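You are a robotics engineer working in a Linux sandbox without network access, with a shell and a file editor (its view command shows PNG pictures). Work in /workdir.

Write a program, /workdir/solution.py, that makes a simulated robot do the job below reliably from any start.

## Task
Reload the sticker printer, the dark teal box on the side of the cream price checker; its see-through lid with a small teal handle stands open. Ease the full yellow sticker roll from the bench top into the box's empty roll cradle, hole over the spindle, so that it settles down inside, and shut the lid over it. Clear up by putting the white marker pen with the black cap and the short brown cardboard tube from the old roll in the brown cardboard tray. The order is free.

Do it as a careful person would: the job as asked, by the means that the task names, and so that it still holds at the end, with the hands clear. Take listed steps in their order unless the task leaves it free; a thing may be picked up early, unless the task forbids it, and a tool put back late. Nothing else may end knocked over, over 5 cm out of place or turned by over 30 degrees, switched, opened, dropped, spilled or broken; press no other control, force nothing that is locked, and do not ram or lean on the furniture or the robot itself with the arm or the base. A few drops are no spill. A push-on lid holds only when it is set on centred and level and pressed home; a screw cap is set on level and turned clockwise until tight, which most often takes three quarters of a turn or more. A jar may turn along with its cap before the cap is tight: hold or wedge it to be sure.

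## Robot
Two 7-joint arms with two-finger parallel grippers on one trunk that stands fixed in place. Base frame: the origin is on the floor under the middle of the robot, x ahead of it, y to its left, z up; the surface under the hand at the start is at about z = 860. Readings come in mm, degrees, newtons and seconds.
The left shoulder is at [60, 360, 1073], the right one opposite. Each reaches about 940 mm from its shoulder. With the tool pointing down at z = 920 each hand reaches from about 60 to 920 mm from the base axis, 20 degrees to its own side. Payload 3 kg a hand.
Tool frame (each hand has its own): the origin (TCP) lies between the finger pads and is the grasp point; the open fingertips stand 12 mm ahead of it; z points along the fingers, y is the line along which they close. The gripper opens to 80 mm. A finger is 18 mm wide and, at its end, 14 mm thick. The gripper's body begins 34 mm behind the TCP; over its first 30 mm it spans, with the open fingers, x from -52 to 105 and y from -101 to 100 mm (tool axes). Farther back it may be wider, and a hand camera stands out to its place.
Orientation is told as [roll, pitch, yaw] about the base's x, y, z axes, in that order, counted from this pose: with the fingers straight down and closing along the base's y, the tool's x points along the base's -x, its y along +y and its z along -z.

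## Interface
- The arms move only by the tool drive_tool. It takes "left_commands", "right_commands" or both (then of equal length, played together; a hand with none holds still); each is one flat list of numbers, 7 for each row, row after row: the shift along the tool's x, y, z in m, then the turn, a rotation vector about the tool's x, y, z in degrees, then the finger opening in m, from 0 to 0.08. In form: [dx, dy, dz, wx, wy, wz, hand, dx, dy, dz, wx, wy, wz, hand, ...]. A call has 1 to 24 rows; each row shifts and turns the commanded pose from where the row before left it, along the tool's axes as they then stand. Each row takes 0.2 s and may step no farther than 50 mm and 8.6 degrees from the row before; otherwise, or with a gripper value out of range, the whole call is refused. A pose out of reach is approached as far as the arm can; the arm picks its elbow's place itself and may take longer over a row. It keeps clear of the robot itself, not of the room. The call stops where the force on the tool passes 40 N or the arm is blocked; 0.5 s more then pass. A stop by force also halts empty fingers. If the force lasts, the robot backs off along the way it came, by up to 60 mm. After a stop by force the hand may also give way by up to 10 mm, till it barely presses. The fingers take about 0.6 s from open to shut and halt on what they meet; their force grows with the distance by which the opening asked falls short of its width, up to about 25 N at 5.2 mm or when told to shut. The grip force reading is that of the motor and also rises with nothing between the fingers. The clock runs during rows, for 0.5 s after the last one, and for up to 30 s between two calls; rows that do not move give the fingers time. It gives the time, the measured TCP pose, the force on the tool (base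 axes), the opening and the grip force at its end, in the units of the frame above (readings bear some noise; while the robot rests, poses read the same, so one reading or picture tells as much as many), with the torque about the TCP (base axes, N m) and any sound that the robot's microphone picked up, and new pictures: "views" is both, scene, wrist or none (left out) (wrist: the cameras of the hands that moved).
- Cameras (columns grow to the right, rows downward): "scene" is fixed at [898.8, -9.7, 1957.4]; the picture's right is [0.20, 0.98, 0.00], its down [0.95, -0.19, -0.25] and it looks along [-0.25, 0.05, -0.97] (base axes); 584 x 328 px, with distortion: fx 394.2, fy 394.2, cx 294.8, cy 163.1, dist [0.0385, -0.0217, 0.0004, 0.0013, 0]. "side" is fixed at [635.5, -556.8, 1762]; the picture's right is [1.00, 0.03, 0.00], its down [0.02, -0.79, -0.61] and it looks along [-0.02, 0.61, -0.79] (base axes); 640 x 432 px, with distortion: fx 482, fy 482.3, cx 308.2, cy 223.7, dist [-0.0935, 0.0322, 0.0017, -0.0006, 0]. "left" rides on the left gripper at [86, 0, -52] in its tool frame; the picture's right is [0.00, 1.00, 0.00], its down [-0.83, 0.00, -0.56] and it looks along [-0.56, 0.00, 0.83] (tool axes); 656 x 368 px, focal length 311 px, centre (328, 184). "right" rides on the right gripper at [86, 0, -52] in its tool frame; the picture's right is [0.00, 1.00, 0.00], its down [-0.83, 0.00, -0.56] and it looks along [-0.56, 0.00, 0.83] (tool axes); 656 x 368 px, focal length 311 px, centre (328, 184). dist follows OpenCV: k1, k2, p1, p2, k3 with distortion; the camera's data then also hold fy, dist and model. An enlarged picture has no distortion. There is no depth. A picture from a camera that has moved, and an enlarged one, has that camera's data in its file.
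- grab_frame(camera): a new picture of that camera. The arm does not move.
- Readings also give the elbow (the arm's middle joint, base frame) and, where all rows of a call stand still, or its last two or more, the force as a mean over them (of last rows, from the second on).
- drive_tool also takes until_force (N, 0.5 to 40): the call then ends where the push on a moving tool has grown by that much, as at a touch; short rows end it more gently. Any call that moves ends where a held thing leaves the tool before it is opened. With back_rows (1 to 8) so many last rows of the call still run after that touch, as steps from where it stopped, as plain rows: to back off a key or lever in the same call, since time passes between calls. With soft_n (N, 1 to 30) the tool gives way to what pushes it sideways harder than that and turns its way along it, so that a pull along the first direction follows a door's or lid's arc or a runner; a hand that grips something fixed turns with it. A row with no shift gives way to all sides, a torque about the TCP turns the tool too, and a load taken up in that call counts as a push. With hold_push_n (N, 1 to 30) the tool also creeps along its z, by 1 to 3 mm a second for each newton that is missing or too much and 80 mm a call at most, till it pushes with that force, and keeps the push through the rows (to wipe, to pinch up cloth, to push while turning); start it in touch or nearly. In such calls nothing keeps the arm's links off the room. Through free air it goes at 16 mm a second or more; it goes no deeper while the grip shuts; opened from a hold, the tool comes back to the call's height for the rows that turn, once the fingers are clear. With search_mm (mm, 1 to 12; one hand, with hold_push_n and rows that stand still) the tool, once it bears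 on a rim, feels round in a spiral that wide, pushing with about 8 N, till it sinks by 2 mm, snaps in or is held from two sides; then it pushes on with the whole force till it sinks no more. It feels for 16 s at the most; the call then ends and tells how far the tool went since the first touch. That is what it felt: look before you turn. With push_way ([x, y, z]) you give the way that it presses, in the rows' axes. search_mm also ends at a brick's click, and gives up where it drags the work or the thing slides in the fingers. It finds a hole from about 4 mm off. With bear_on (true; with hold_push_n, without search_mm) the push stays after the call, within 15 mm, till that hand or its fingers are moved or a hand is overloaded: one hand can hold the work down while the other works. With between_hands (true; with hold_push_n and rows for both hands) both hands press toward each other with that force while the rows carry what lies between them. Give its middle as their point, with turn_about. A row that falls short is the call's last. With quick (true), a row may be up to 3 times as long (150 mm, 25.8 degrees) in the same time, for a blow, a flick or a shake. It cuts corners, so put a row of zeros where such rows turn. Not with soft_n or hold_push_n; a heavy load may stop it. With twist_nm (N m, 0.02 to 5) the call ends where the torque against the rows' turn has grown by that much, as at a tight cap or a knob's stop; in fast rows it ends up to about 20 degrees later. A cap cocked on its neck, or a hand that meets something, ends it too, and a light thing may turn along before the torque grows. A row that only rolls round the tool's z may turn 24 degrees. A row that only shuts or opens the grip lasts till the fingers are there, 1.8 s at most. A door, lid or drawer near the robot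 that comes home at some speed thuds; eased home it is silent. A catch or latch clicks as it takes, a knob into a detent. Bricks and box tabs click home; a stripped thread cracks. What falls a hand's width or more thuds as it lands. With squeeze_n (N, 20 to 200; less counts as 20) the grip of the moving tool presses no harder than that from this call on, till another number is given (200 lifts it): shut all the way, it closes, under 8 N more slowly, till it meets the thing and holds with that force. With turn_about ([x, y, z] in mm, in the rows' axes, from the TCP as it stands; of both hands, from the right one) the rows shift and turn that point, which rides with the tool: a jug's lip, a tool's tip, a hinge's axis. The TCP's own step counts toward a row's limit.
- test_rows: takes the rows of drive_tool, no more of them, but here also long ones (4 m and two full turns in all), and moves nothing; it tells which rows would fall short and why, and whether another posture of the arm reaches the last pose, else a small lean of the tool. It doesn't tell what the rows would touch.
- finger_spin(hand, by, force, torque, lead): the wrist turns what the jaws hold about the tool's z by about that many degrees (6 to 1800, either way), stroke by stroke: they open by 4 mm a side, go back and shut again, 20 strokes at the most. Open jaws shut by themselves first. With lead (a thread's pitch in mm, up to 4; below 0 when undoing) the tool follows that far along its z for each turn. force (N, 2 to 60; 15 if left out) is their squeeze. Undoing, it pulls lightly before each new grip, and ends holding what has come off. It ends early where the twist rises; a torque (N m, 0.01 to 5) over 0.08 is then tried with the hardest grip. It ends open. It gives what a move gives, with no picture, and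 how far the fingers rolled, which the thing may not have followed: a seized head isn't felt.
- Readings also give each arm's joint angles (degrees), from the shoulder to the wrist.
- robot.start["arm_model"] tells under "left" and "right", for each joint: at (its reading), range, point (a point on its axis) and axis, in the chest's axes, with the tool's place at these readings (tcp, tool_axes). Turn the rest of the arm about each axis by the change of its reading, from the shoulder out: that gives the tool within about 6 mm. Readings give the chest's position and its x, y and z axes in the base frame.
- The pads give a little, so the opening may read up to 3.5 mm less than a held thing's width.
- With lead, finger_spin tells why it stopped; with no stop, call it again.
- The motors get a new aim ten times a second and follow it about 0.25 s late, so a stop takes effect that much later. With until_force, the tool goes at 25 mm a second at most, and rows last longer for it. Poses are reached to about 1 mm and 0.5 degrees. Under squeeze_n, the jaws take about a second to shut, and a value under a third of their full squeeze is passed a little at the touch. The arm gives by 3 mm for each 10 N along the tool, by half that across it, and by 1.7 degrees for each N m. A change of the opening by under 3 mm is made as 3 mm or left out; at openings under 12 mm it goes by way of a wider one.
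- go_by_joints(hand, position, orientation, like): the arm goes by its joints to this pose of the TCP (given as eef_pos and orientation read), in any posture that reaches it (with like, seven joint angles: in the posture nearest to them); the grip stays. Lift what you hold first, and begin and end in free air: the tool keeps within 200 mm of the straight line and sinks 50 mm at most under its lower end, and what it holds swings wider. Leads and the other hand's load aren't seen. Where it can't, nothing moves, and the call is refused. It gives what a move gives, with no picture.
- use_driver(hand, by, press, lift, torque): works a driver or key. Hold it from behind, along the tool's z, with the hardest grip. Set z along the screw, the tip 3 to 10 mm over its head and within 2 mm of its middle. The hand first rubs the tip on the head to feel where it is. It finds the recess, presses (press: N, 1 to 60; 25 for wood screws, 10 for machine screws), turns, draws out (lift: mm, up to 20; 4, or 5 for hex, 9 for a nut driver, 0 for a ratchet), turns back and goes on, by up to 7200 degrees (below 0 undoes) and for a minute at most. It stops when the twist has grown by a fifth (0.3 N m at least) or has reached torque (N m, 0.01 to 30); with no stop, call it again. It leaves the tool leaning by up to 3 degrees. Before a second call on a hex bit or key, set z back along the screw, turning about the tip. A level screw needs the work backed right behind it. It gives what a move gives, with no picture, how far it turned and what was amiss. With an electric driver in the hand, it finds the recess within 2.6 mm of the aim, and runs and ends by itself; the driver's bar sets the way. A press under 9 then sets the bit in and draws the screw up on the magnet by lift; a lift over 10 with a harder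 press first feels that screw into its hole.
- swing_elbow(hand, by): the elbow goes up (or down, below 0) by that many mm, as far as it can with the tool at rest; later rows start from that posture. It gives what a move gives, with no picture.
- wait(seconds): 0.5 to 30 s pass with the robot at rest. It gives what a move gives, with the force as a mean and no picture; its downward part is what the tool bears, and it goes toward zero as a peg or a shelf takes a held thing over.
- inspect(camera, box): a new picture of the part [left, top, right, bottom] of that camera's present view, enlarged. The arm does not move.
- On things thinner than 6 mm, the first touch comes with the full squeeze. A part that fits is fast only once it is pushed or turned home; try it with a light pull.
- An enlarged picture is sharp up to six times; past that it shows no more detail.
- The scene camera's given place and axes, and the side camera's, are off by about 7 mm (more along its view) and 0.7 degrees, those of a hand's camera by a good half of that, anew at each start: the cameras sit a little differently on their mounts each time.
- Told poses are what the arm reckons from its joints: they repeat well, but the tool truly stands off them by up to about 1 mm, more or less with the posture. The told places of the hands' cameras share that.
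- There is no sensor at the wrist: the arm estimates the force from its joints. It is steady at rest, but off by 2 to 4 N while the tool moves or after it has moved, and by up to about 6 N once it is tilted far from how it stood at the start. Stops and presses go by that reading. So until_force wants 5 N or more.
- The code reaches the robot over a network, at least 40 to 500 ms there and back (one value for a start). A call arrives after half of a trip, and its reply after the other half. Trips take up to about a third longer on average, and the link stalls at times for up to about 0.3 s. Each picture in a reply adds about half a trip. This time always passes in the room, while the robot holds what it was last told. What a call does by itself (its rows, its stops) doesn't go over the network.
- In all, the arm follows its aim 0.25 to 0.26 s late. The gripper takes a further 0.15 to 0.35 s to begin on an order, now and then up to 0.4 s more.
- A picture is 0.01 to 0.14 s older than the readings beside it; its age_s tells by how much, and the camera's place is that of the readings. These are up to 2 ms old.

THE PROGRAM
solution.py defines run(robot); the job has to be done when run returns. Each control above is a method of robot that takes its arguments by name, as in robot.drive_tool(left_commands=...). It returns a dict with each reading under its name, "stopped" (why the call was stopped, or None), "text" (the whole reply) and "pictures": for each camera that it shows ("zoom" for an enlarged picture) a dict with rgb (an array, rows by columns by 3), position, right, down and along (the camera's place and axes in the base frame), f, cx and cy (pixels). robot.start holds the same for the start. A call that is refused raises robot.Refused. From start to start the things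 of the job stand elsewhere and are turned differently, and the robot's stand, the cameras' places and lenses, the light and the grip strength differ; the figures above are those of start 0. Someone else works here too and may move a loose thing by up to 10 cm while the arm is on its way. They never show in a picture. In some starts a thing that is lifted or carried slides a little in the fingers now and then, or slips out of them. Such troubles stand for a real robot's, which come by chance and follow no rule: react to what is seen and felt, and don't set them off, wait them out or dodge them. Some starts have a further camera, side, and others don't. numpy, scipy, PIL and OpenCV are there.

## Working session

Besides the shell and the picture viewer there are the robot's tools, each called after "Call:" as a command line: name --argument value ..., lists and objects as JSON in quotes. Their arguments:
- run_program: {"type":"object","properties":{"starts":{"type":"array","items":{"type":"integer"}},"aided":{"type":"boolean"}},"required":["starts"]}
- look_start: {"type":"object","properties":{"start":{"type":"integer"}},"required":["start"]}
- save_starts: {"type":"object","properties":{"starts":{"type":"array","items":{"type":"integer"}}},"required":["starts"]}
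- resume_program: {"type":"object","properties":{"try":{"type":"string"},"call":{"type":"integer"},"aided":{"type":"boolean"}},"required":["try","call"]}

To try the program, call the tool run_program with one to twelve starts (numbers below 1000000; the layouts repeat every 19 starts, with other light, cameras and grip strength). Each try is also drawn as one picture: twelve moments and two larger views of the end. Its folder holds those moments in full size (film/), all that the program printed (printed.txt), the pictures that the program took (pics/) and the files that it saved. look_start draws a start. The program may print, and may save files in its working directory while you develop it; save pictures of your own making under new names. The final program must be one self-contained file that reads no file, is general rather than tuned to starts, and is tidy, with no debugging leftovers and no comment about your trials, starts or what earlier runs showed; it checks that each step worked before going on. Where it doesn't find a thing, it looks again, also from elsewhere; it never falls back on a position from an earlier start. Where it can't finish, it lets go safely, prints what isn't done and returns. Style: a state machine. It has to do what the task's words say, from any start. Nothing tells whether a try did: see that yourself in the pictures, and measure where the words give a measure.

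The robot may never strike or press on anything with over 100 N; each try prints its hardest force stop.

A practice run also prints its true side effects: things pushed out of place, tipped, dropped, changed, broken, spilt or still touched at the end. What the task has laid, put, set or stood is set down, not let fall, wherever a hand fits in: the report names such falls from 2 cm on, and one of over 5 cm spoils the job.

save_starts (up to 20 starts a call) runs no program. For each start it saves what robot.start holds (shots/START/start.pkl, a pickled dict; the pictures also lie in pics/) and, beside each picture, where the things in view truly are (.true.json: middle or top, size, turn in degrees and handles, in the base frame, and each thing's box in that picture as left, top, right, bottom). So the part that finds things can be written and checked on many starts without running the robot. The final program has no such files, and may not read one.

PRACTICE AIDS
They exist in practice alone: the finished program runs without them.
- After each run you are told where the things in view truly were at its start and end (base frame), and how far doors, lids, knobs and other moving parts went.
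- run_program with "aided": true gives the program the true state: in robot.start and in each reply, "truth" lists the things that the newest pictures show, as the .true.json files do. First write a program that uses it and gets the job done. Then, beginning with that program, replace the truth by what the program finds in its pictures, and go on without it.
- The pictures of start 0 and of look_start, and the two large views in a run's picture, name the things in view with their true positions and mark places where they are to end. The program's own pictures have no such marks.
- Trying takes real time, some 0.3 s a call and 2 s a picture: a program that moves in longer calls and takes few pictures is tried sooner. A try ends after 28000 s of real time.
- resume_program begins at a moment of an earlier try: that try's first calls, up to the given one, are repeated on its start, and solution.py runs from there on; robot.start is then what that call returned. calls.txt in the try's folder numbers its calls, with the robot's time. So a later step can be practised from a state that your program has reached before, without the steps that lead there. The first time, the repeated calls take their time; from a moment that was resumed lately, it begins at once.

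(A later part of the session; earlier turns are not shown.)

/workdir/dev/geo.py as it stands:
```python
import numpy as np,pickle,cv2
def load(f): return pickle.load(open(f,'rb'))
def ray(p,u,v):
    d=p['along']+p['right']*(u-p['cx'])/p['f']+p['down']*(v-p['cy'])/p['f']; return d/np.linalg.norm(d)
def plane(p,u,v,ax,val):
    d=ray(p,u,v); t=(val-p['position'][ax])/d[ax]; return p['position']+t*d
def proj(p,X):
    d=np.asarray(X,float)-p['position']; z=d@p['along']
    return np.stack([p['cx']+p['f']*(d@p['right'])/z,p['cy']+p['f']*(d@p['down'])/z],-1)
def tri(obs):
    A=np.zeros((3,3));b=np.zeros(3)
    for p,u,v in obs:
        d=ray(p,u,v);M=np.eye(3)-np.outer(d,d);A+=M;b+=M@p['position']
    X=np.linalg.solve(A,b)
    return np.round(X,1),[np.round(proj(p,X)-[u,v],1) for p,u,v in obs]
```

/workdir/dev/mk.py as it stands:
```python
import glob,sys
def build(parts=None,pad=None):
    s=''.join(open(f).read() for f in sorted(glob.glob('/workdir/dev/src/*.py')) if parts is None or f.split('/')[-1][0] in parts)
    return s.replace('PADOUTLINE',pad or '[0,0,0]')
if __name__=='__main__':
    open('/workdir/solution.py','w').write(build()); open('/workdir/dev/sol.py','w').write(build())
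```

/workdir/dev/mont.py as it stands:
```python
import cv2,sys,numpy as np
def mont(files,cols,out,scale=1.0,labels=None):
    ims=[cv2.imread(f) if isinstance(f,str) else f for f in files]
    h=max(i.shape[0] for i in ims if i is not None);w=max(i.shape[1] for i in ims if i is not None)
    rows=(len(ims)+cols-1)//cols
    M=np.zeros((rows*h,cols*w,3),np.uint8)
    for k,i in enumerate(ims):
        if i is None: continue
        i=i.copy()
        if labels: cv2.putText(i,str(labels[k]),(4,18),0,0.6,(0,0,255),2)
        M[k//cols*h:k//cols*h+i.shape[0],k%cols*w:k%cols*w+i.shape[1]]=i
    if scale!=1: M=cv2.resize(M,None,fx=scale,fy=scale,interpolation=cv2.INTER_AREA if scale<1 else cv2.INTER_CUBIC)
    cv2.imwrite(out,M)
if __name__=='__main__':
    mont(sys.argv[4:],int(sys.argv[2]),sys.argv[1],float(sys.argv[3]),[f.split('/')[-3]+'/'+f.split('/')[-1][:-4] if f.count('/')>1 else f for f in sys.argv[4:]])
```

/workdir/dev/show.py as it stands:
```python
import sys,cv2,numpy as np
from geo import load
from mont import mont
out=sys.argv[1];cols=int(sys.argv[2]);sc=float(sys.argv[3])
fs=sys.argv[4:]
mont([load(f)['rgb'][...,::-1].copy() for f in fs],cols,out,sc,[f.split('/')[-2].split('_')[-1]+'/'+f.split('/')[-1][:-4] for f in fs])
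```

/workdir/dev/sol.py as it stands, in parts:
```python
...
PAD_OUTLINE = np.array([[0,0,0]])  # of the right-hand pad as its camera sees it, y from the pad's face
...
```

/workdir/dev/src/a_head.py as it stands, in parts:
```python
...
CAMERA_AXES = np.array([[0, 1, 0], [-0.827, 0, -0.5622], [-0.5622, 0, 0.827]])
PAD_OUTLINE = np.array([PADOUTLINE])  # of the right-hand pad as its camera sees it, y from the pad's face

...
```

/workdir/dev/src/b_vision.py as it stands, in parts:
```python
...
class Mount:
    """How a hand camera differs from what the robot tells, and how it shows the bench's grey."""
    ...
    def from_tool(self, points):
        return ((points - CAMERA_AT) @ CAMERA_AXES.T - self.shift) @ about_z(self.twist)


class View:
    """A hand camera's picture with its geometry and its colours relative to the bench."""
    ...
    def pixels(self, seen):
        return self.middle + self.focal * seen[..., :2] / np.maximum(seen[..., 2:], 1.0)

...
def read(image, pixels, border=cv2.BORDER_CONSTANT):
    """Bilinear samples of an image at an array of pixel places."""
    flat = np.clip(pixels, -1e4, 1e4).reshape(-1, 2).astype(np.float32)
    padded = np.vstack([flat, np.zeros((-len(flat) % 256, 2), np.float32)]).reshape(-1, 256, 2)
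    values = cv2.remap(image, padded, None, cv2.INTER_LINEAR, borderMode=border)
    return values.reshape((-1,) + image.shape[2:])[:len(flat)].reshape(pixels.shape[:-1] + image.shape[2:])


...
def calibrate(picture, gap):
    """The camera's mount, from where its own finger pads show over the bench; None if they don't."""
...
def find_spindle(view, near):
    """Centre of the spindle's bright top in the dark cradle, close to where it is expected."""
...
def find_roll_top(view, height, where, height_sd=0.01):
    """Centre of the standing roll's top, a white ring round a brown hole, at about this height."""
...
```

View /workdir/dev/m1.png

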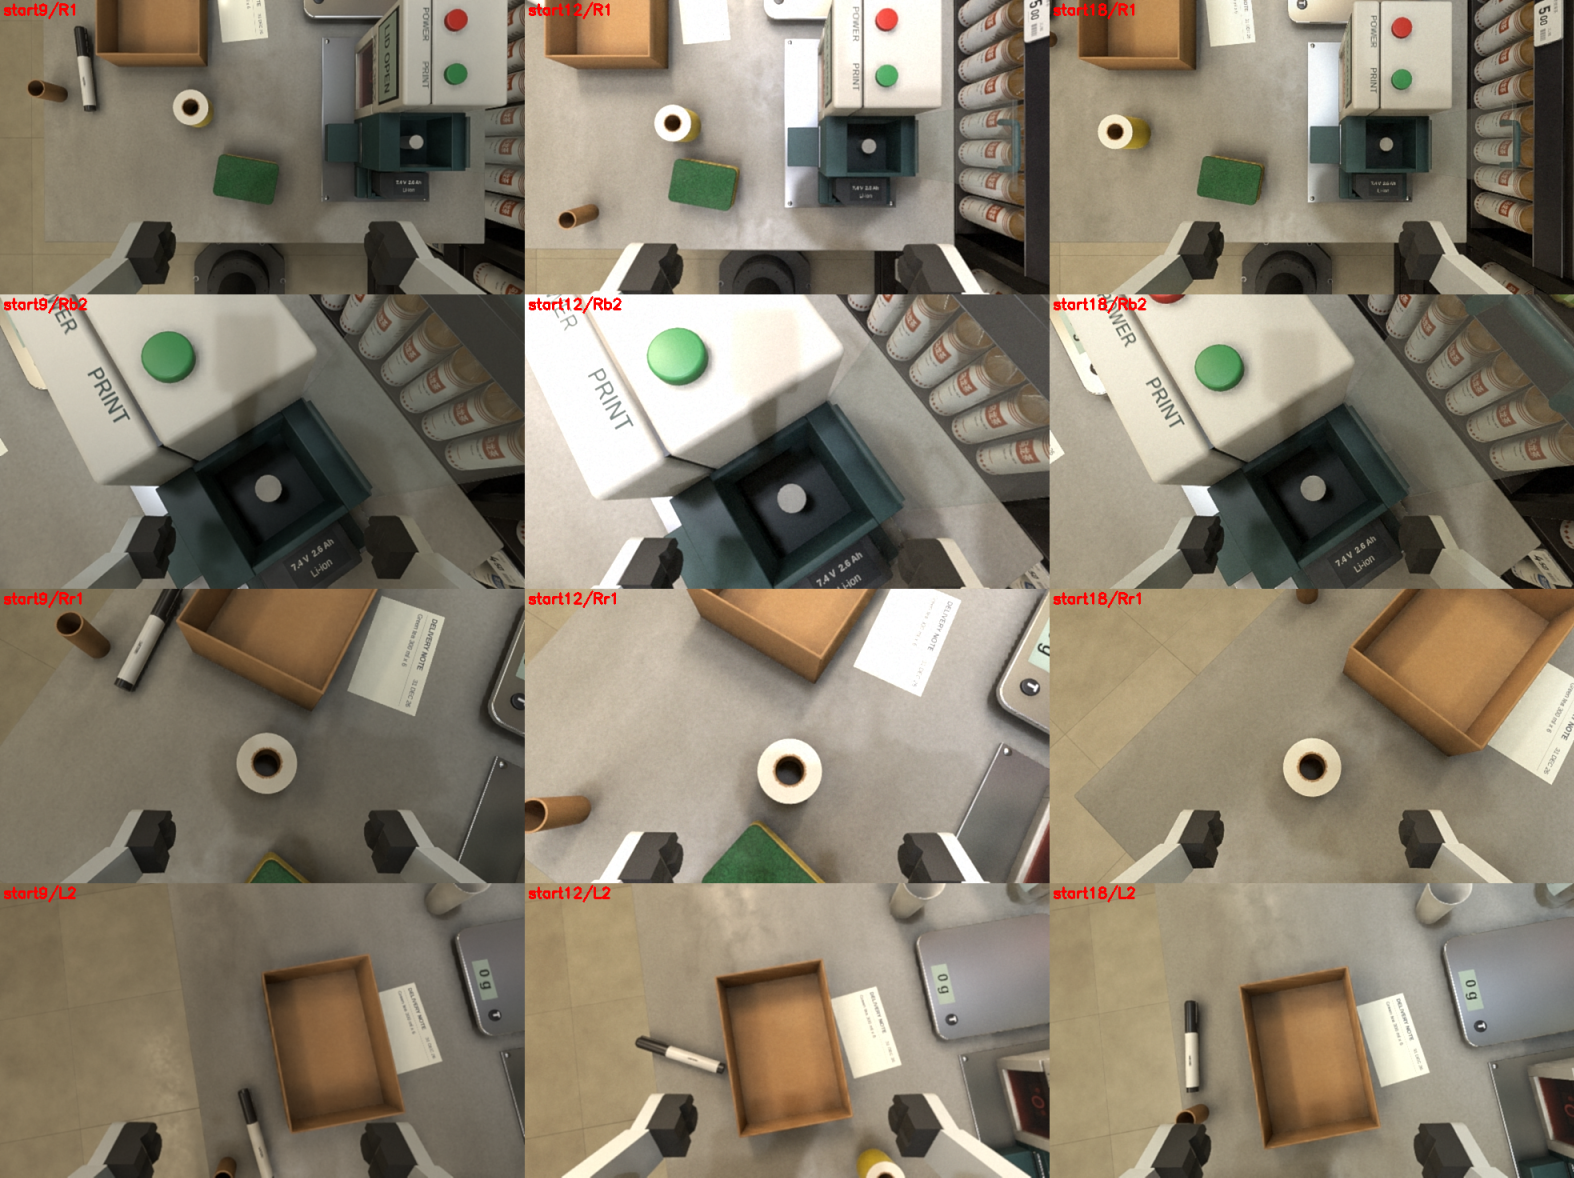

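View /workdir/start0/pics/000_scene.png

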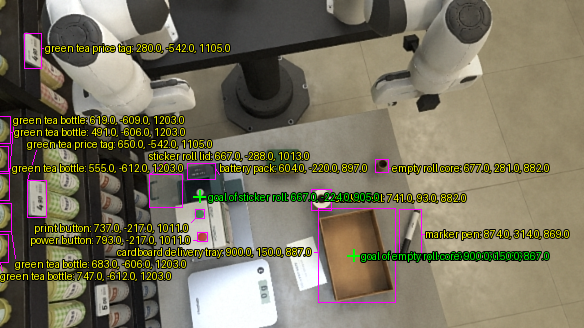

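```bash
cd /workdir/dev; cat > t4.py <<'E'
# register pad outlines over many cameras
import mk,sys,time
pad="[8.8,10.3,11.6],[8.8,-0.3,11.5],[5.2,0,12],[4.7,0,10],[0.2,0,12.1],[-3.7,0,10.9],[-5.6,0,6.4],[-1.6,0,1.6],[-5.4,0,1.3],[-5.5,0,-4.8]"
exec(mk.build('ab',pad))
from geo import load
from mont import mont
ims=[];lab=[]
for s in (1,2,9,10,12,18):
  for n in ('Rr1','L2'):
    p=load(f'../runs/006_start{s}/{n}.pkl')
    t=time.time();m=calibrate(p,p['gap'])
    print(s,n,p['gap'],m and (m.shift.round(1),round(m.twist,2),m.grey),round(time.time()-t,2))
    if m is None: m=Mount(np.zeros(3),0,np.ones(3)*100)
    v=View(p,m,80)
    g=(255*(p['rgb'][...,::-1]/255.)**0.6).astype(np.uint8)
    im=cv2.resize(g,None,fx=4,fy=4,interpolation=cv2.INTER_CUBIC)
    for side in(1,-1):
        o=v.pixels(m.from_tool((PAD_OUTLINE+[0,p['gap']/2,0])*[1,side,1]))
        cv2.polylines(im,[((o+.5)*4-.5).round().astype(np.int32)],False,(0,0,255),1)
    ims.append(np.hstack([im[1000:1472,560:920],im[1000:1472,1700:2060]]));lab.append(f'{s}{n}')
mont(ims[4:],2,'m1.png',0.9,lab[4:])
E
python3 t4.py
```

```text
1 Rr1 80.1 (array([ 5.4, -2.9,  2.1]), np.float64(0.15), array([133., 123., 103.], dtype=float32)) 0.12
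1 L2 80.1 (array([ 3.5, -2.1, -8.8]), np.float64(0.34), array([140., 127., 107.], dtype=float32)) 0.14
2 Rr1 80.0 (array([ 1.5, -0.7,  1.7]), np.float64(-0.24), array([145., 134., 118.], dtype=float32)) 0.15
2 L2 80.0 (array([ 4.3,  1.5, -5.1]), np.float64(-0.39), array([134., 132., 123.], dtype=float32)) 0.14
9 Rr1 79.9 (array([-3.2, -1.8, -3. ]), np.float64(0.04), array([111., 105.,  92.], dtype=float32)) 0.13
9 L2 79.9 (array([ 0.4, -6.7,  2.6]), np.float64(-0.18), array([117., 108.,  89.], dtype=float32)) 0.13
10 Rr1 80.1 (array([ 0.9, -4. , -1.3]), np.float64(-0.15), array([129., 124., 117.], dtype=float32)) 0.14
10 L2 80.1 (array([ 1. , -2.8,  2.4]), np.float64(-0.16), array([109., 106., 102.], dtype=float32)) 0.1
12 Rr1 80.0 (array([-1.4, -5.6,  9.8]), np.float64(-0.25), array([184., 174., 159.], dtype=float32)) 0.09
12 L2 80.0 (array([-2.4,  2.7, -1.6]), np.float64(0.01), array([176., 164., 145.], dtype=float32)) 0.09
18 Rr1 79.9 (array([  0.2,  -4.1, -11. ]), np.float64(-0.03), array([153., 142., 117.], dtype=float32)) 0.09
18 L2 79.9 (array([ 0. , -6.4,  4.5]), np.float64(0.21), array([165., 157., 138.], dtype=float32)) 0.09
```

View /workdir/dev/m1.png

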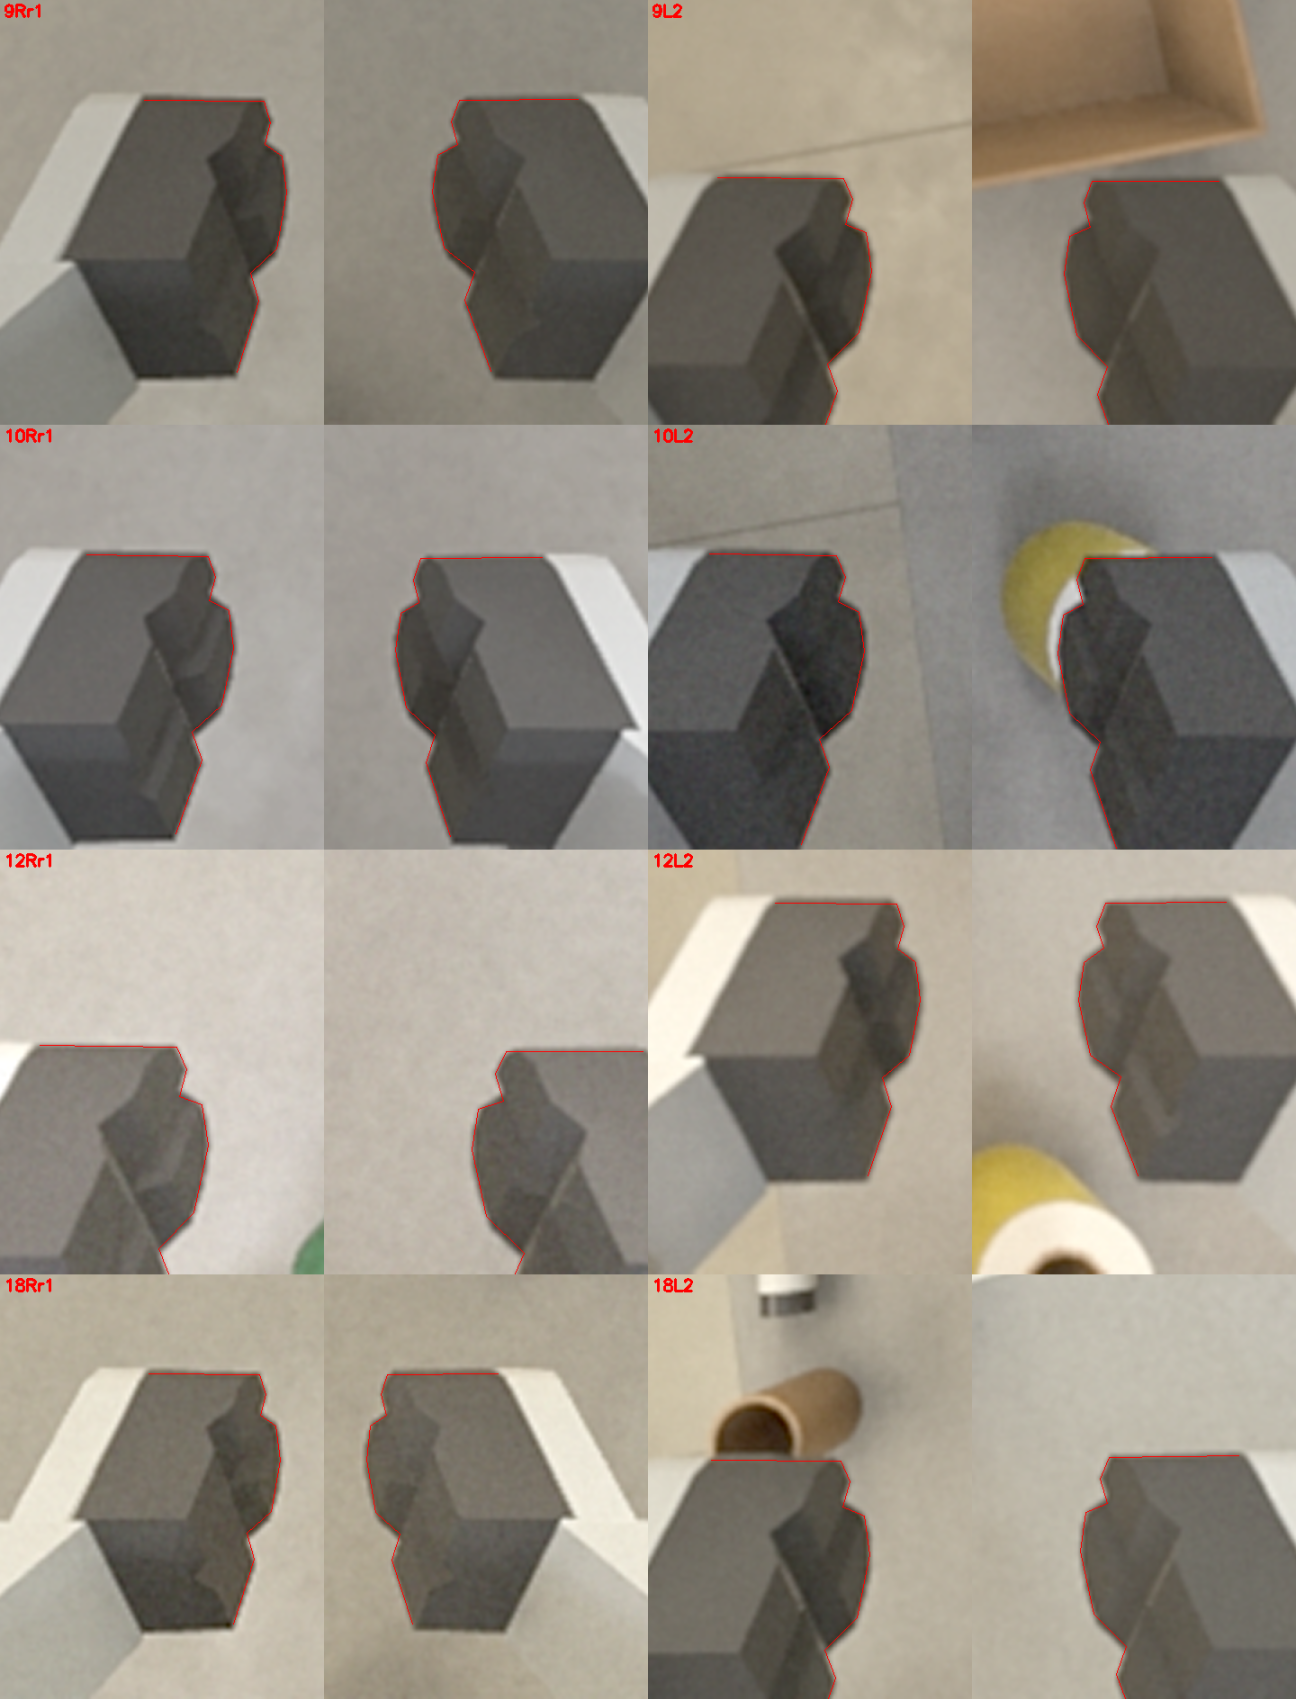

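```bash
cd /workdir/dev; cat > t5.py <<'E'
import mk,sys,time,pickle
pad="[8.8,10.3,11.6],[8.8,-0.3,11.5],[5.2,0,12],[4.7,0,10],[0.2,0,12.1],[-3.7,0,10.9],[-5.6,0,6.4],[-1.6,0,1.6],[-5.4,0,1.3],[-5.5,0,-4.8]"
exec(mk.build('ab',pad))
from geo import load
S=[]
for s in range(19):
    st=pickle.load(open(f'../shots/{s}/start.pkl','rb'))
    for h in('left','right'):
        m=calibrate(st['pictures'][h],st[h+'_finger_gap'])
        if m: S.append([*m.shift,m.twist])
        else: print('fail',s,h)
S=np.array(S);print(S.round(1).T);print(S.mean(0),S.std(0),np.median(S,0))
# truth residuals
obs=[]
for s in (1,2,9,10,12,18):
  for hand,cal,names in(('right','Rr1','R0 R1 Rb1 Rb2 Rr1 Rr2'),('left','L2','L0 L1')):
    p=load(f'../runs/006_start{s}/{cal}.pkl');m=calibrate(p,p['gap'])
    for n in names.split():
        p=load(f'../runs/006_start{s}/{n}.pkl');T=p['truth'];v=View(p,m,80)
        R=np.array(T['sticker roll']['centre'])+[0,0,22]
        Sp=np.array(T['sticker roll bay']['top'])+[0,0,32]
        if n=='R1':print(Sp)
        if n[:2]!='Rb':
          c=find_roll_top(v,904,lambda P:np.linalg.norm(P[...,:2]-R[:2],axis=-1)<40)
          c2=find_roll_top(v,904,lambda P:np.linalg.norm(P[...,:2]-R[:2],axis=-1)<40,50)
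          print(s,n,'roll',None if c is None else ((c-R)@p['R']).round(1),None if c2 is None else ((c2-R)@p['R']).round(1))
        if n[:2]in('R0','R1','Rb'):
          c=find_spindle(v,Sp)
          print(s,n,'spindle',None if c is None else (c-Sp).round(1))
E
python3 t5.py
```

```text
[[ -2.   -0.5   3.6   3.7   4.2   1.   -4.2   1.5   2.8  -3.    0.5  -0.1
    2.7  -2.1  -0.8  -1.4   3.9  -2.5   0.3  -3.5   0.9   0.5  -0.9  -1.5
   -2.4  -5.1  -1.5  -2.5   3.8  -1.4  -7.    2.    3.8  -3.2   0.3   0.2
   -0.1   0.2]
 [ -3.   -3.8  -2.1  -2.5   1.5  -0.3  -2.2  -4.2  -2.7  -0.2  -2.5  -4.3
   -4.2  -2.3   0.2  -3.5  -5.3  -4.6  -6.7  -1.8  -2.8  -4.1   0.5  -0.6
    2.8  -6.6  -2.4  -4.6  -5.9  -6.6  -3.   -3.7  -3.6  -1.   -2.7   0.5
   -6.4  -4.1]
 [ -8.6  -1.4  -8.6   0.4  -5.1   1.7   0.    0.5  -8.1   6.5 -10.9  -7.
    6.4   0.    0.9   6.5  -4.9   6.5   2.6  -3.2   2.2  -1.8   2.9  -8.5
   -1.5   4.2   7.   -6.2   1.9   6.6  -1.   -3.9  -0.1  -7.6  -5.   11.
    4.4 -10.8]
 [  0.4  -0.5   0.3  -1.3  -0.5  -0.5  -0.5  -0.4  -0.2  -0.3  -0.1  -1.5
    0.   -0.   -0.2   0.1  -0.2  -0.2  -0.2  -0.1  -0.2  -0.4  -0.1  -0.5
   -0.   -1.7   0.1  -0.9  -0.2   0.3   0.1  -0.5   0.2   0.1  -0.   -0.4
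    0.2  -0.1]]
[-0.25986842 -2.86430921 -0.83552632 -0.25592105] [2.66428839 2.26532469 5.61126651 0.45441671] [-0.09375  -2.921875 -0.03125  -0.175   ]
1 R0 roll [ 0.9 -0.  -0. ] [ 2.9 -2.2 -2.4]
1 R0 spindle [-2.3  0.5  0. ]
[ 717. -224.  937.]
1 R1 roll [ 1.2 -1.3  0.8] [ 1.9  0.3 -1.2]
1 R1 spindle [1.4 1.1 0. ]
1 Rb1 spindle [ 1.8 -0.   0. ]
1 Rb2 spindle [ 2.2 -0.5  0. ]
1 Rr1 roll [ 1.6 -0.9  1.6] [ 2.7 -0.8  0.4]
1 Rr2 roll None None
1 L0 roll [ 2.4 -2.  -0. ] [ 3.9 -2.2 -2.1]
1 L1 roll [ 1.9 -0.6  1.3] [ 3.  -0.2 -1.4]
2 R0 roll [ 5.3 -1.   0. ] [ 5.8 -2.4 -1.6]
2 R0 spindle [-6.1 -0.4  0. ]
[ 667. -224.  937.]
2 R1 roll [ 1.6 -2.   1.1] [ 5.3  1.1 -2.3]
2 R1 spindle [2.8 0.6 0. ]
2 Rb1 spindle [ 1.7 -1.8  0. ]
2 Rb2 spindle [ 1.7 -1.9  0. ]
2 Rr1 roll [ 1.7 -0.6  1.7] [ 3.3 -0.6 -0.7]
2 Rr2 roll [-8.7 -1.4 -8.7] [ -7.3  -1.8 -10.4]
2 L0 roll [6.5 0.7 0. ] [ 6.6  0.7 -0.5]
2 L1 roll [3.2 0.3 2.1] [5.1 0.4 0.2]
9 R0 roll [ 5.2 -0.8 -0. ] [ 6.8 -1.7 -2.4]
9 R0 spindle [-6.9  1.   0. ]
[ 668. -324.  937.]
9 R1 roll [2.  0.6 1.3] [ 3.2  1.4 -1.4]
9 R1 spindle [ 1.2 -0.4  0. ]
9 Rb1 spindle [ 0.2 -2.   0. ]
9 Rb2 spindle [ 0.1 -1.9  0. ]
9 Rr1 roll [ 0.9 -0.1  0.9] [ 1.9 -0.2 -0.4]
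9 Rr2 roll [0.9 0.  0.9] None
9 L0 roll [2.7 0.8 0. ] [ 5.3  2.3 -4.3]
9 L1 roll [ 2.2 -0.7  1.5] [ 4.4 -2.5 -3.8]
10 R0 roll [ 5.   0.2 -0. ] [ 6.1 -0.4 -1.4]
10 R0 spindle [-7.5  1.4  0. ]
[ 718. -274.  937.]
10 R1 roll [ 2.6 -1.3  1.7] [ 4.3  0.3 -2.8]
10 R1 spindle [1.5 0.7 0. ]
10 Rb1 spindle [ 0.9 -0.5  0. ]
10 Rb2 spindle [ 0.6 -0.9  0. ]
10 Rr1 roll [ 1.7 -0.8  1.7] [ 3.3 -0.9 -0.4]
10 Rr2 roll None [13.4 -2.5 -8.3]
10 L0 roll [3.  5.7 0. ] [ 4.2  6.2 -1.5]
10 L1 roll [ 3.3 -0.5  2.2] [ 5.  -1.6 -2.9]
12 R0 roll [2.9 2.5 0. ] None
12 R0 spindle [-3.2  2.2  0. ]
[ 668. -224.  937.]
12 R1 roll [0.5 2.2 0.3] None
12 R1 spindle [ 2.2 -1.8  0. ]
12 Rb1 spindle [ 0.7 -2.4  0. ]
12 Rb2 spindle [ 1.6 -1.9  0. ]
12 Rr1 roll [1.4 1.1 1.4] [ 2.6  1.  -0.2]
12 Rr2 roll [1.5 0.5 1.5] [2.6 0.5 0.6]
12 L0 roll [ 6.  -0.7  0. ] [ 6.7 -0.4 -1.3]
12 L1 roll [3.5 0.8 2.4] [ 6.7 -0.5 -2.8]
18 R0 roll [ 2.2 -5.6  0. ] [-0.1 -2.2  3.7]
18 R0 spindle [-3.8 -0.5  0. ]
[ 667. -224.  937.]
18 R1 roll [2.3 1.8 1.6] [1.6 0.8 2.7]
18 R1 spindle [2.1 0.9 0. ]
18 Rb1 spindle [ 2.4 -1.4  0. ]
18 Rb2 spindle [ 2.9 -1.9 -0. ]
18 Rr1 roll None None
18 Rr2 roll [1.9 0.6 1.9] [0.7 0.6 2.9]
18 L0 roll [ 2.1 -1.  -0. ] [ 3.2 -1.3 -2.4]
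18 L1 roll [1.5 2.1 1. ] [ 3.9  2.5 -2.5]
```

```bash
cd /workdir/dev; python3 - <<'E'
import numpy as np
pad=np.array([[8.8,10.3,11.6],[8.8,-0.3,11.5],[5.2,0,12],[4.7,0,10],[0.2,0,12.1],[-3.7,0,10.9],[-5.6,0,6.4],[-1.6,0,1.6],[-5.4,0,1.3],[-5.5,0,-4.8]])
print((pad+2.4*np.array([-.827,0,-.562])).round(1).tolist())
E
python3 - <<'E'
import re
s=open('/workdir/dev/src/a_head.py').read()
s=s.replace("PAD_OUTLINE = np.array([PADOUTLINE])  # of the right-hand pad as its camera sees it, y from the pad's face",
"""PAD_OUTLINE = np.array([  # a pad's outline as the hand's camera sees it
    [6.8, 10.3, 10.3], [6.8, -0.3, 10.2], [3.2, 0, 10.7], [2.7, 0, 8.7], [-1.8, 0, 10.8],
    [-5.7, 0, 9.6], [-7.6, 0, 5.1], [-3.6, 0, 0.3], [-7.4, 0, 0.0], [-7.5, 0, -6.1]])""")
open('/workdir/dev/src/a_head.py','w').write(s)
E
cat > t6.py <<'E'
import mk,sys,time,pickle
exec(mk.build('ab'))
from geo import load
from mont import mont
ims=[]
for s,n in ((1,'Rr2'),(10,'Rr2'),(18,'Rr1'),(12,'R1')):
    p=load(f'../runs/006_start{s}/Rr1.pkl');m=calibrate(p,p['gap'])
    p=load(f'../runs/006_start{s}/{n}.pkl');v=View(p,m,80)
    ims+=[p['rgb'][...,::-1].copy(),(np.dstack([v.green,v.yellow,v.brown])*255).astype(np.uint8)]
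mont(ims,2,'m1.png',1)
E
python3 t6.py
```

```text
[[6.8, 10.3, 10.3], [6.8, -0.3, 10.2], [3.2, 0.0, 10.7], [2.7, 0.0, 8.7], [-1.8, 0.0, 10.8], [-5.7, 0.0, 9.6], [-7.6, 0.0, 5.1], [-3.6, 0.0, 0.3], [-7.4, 0.0, -0.0], [-7.5, 0.0, -6.1]]
```

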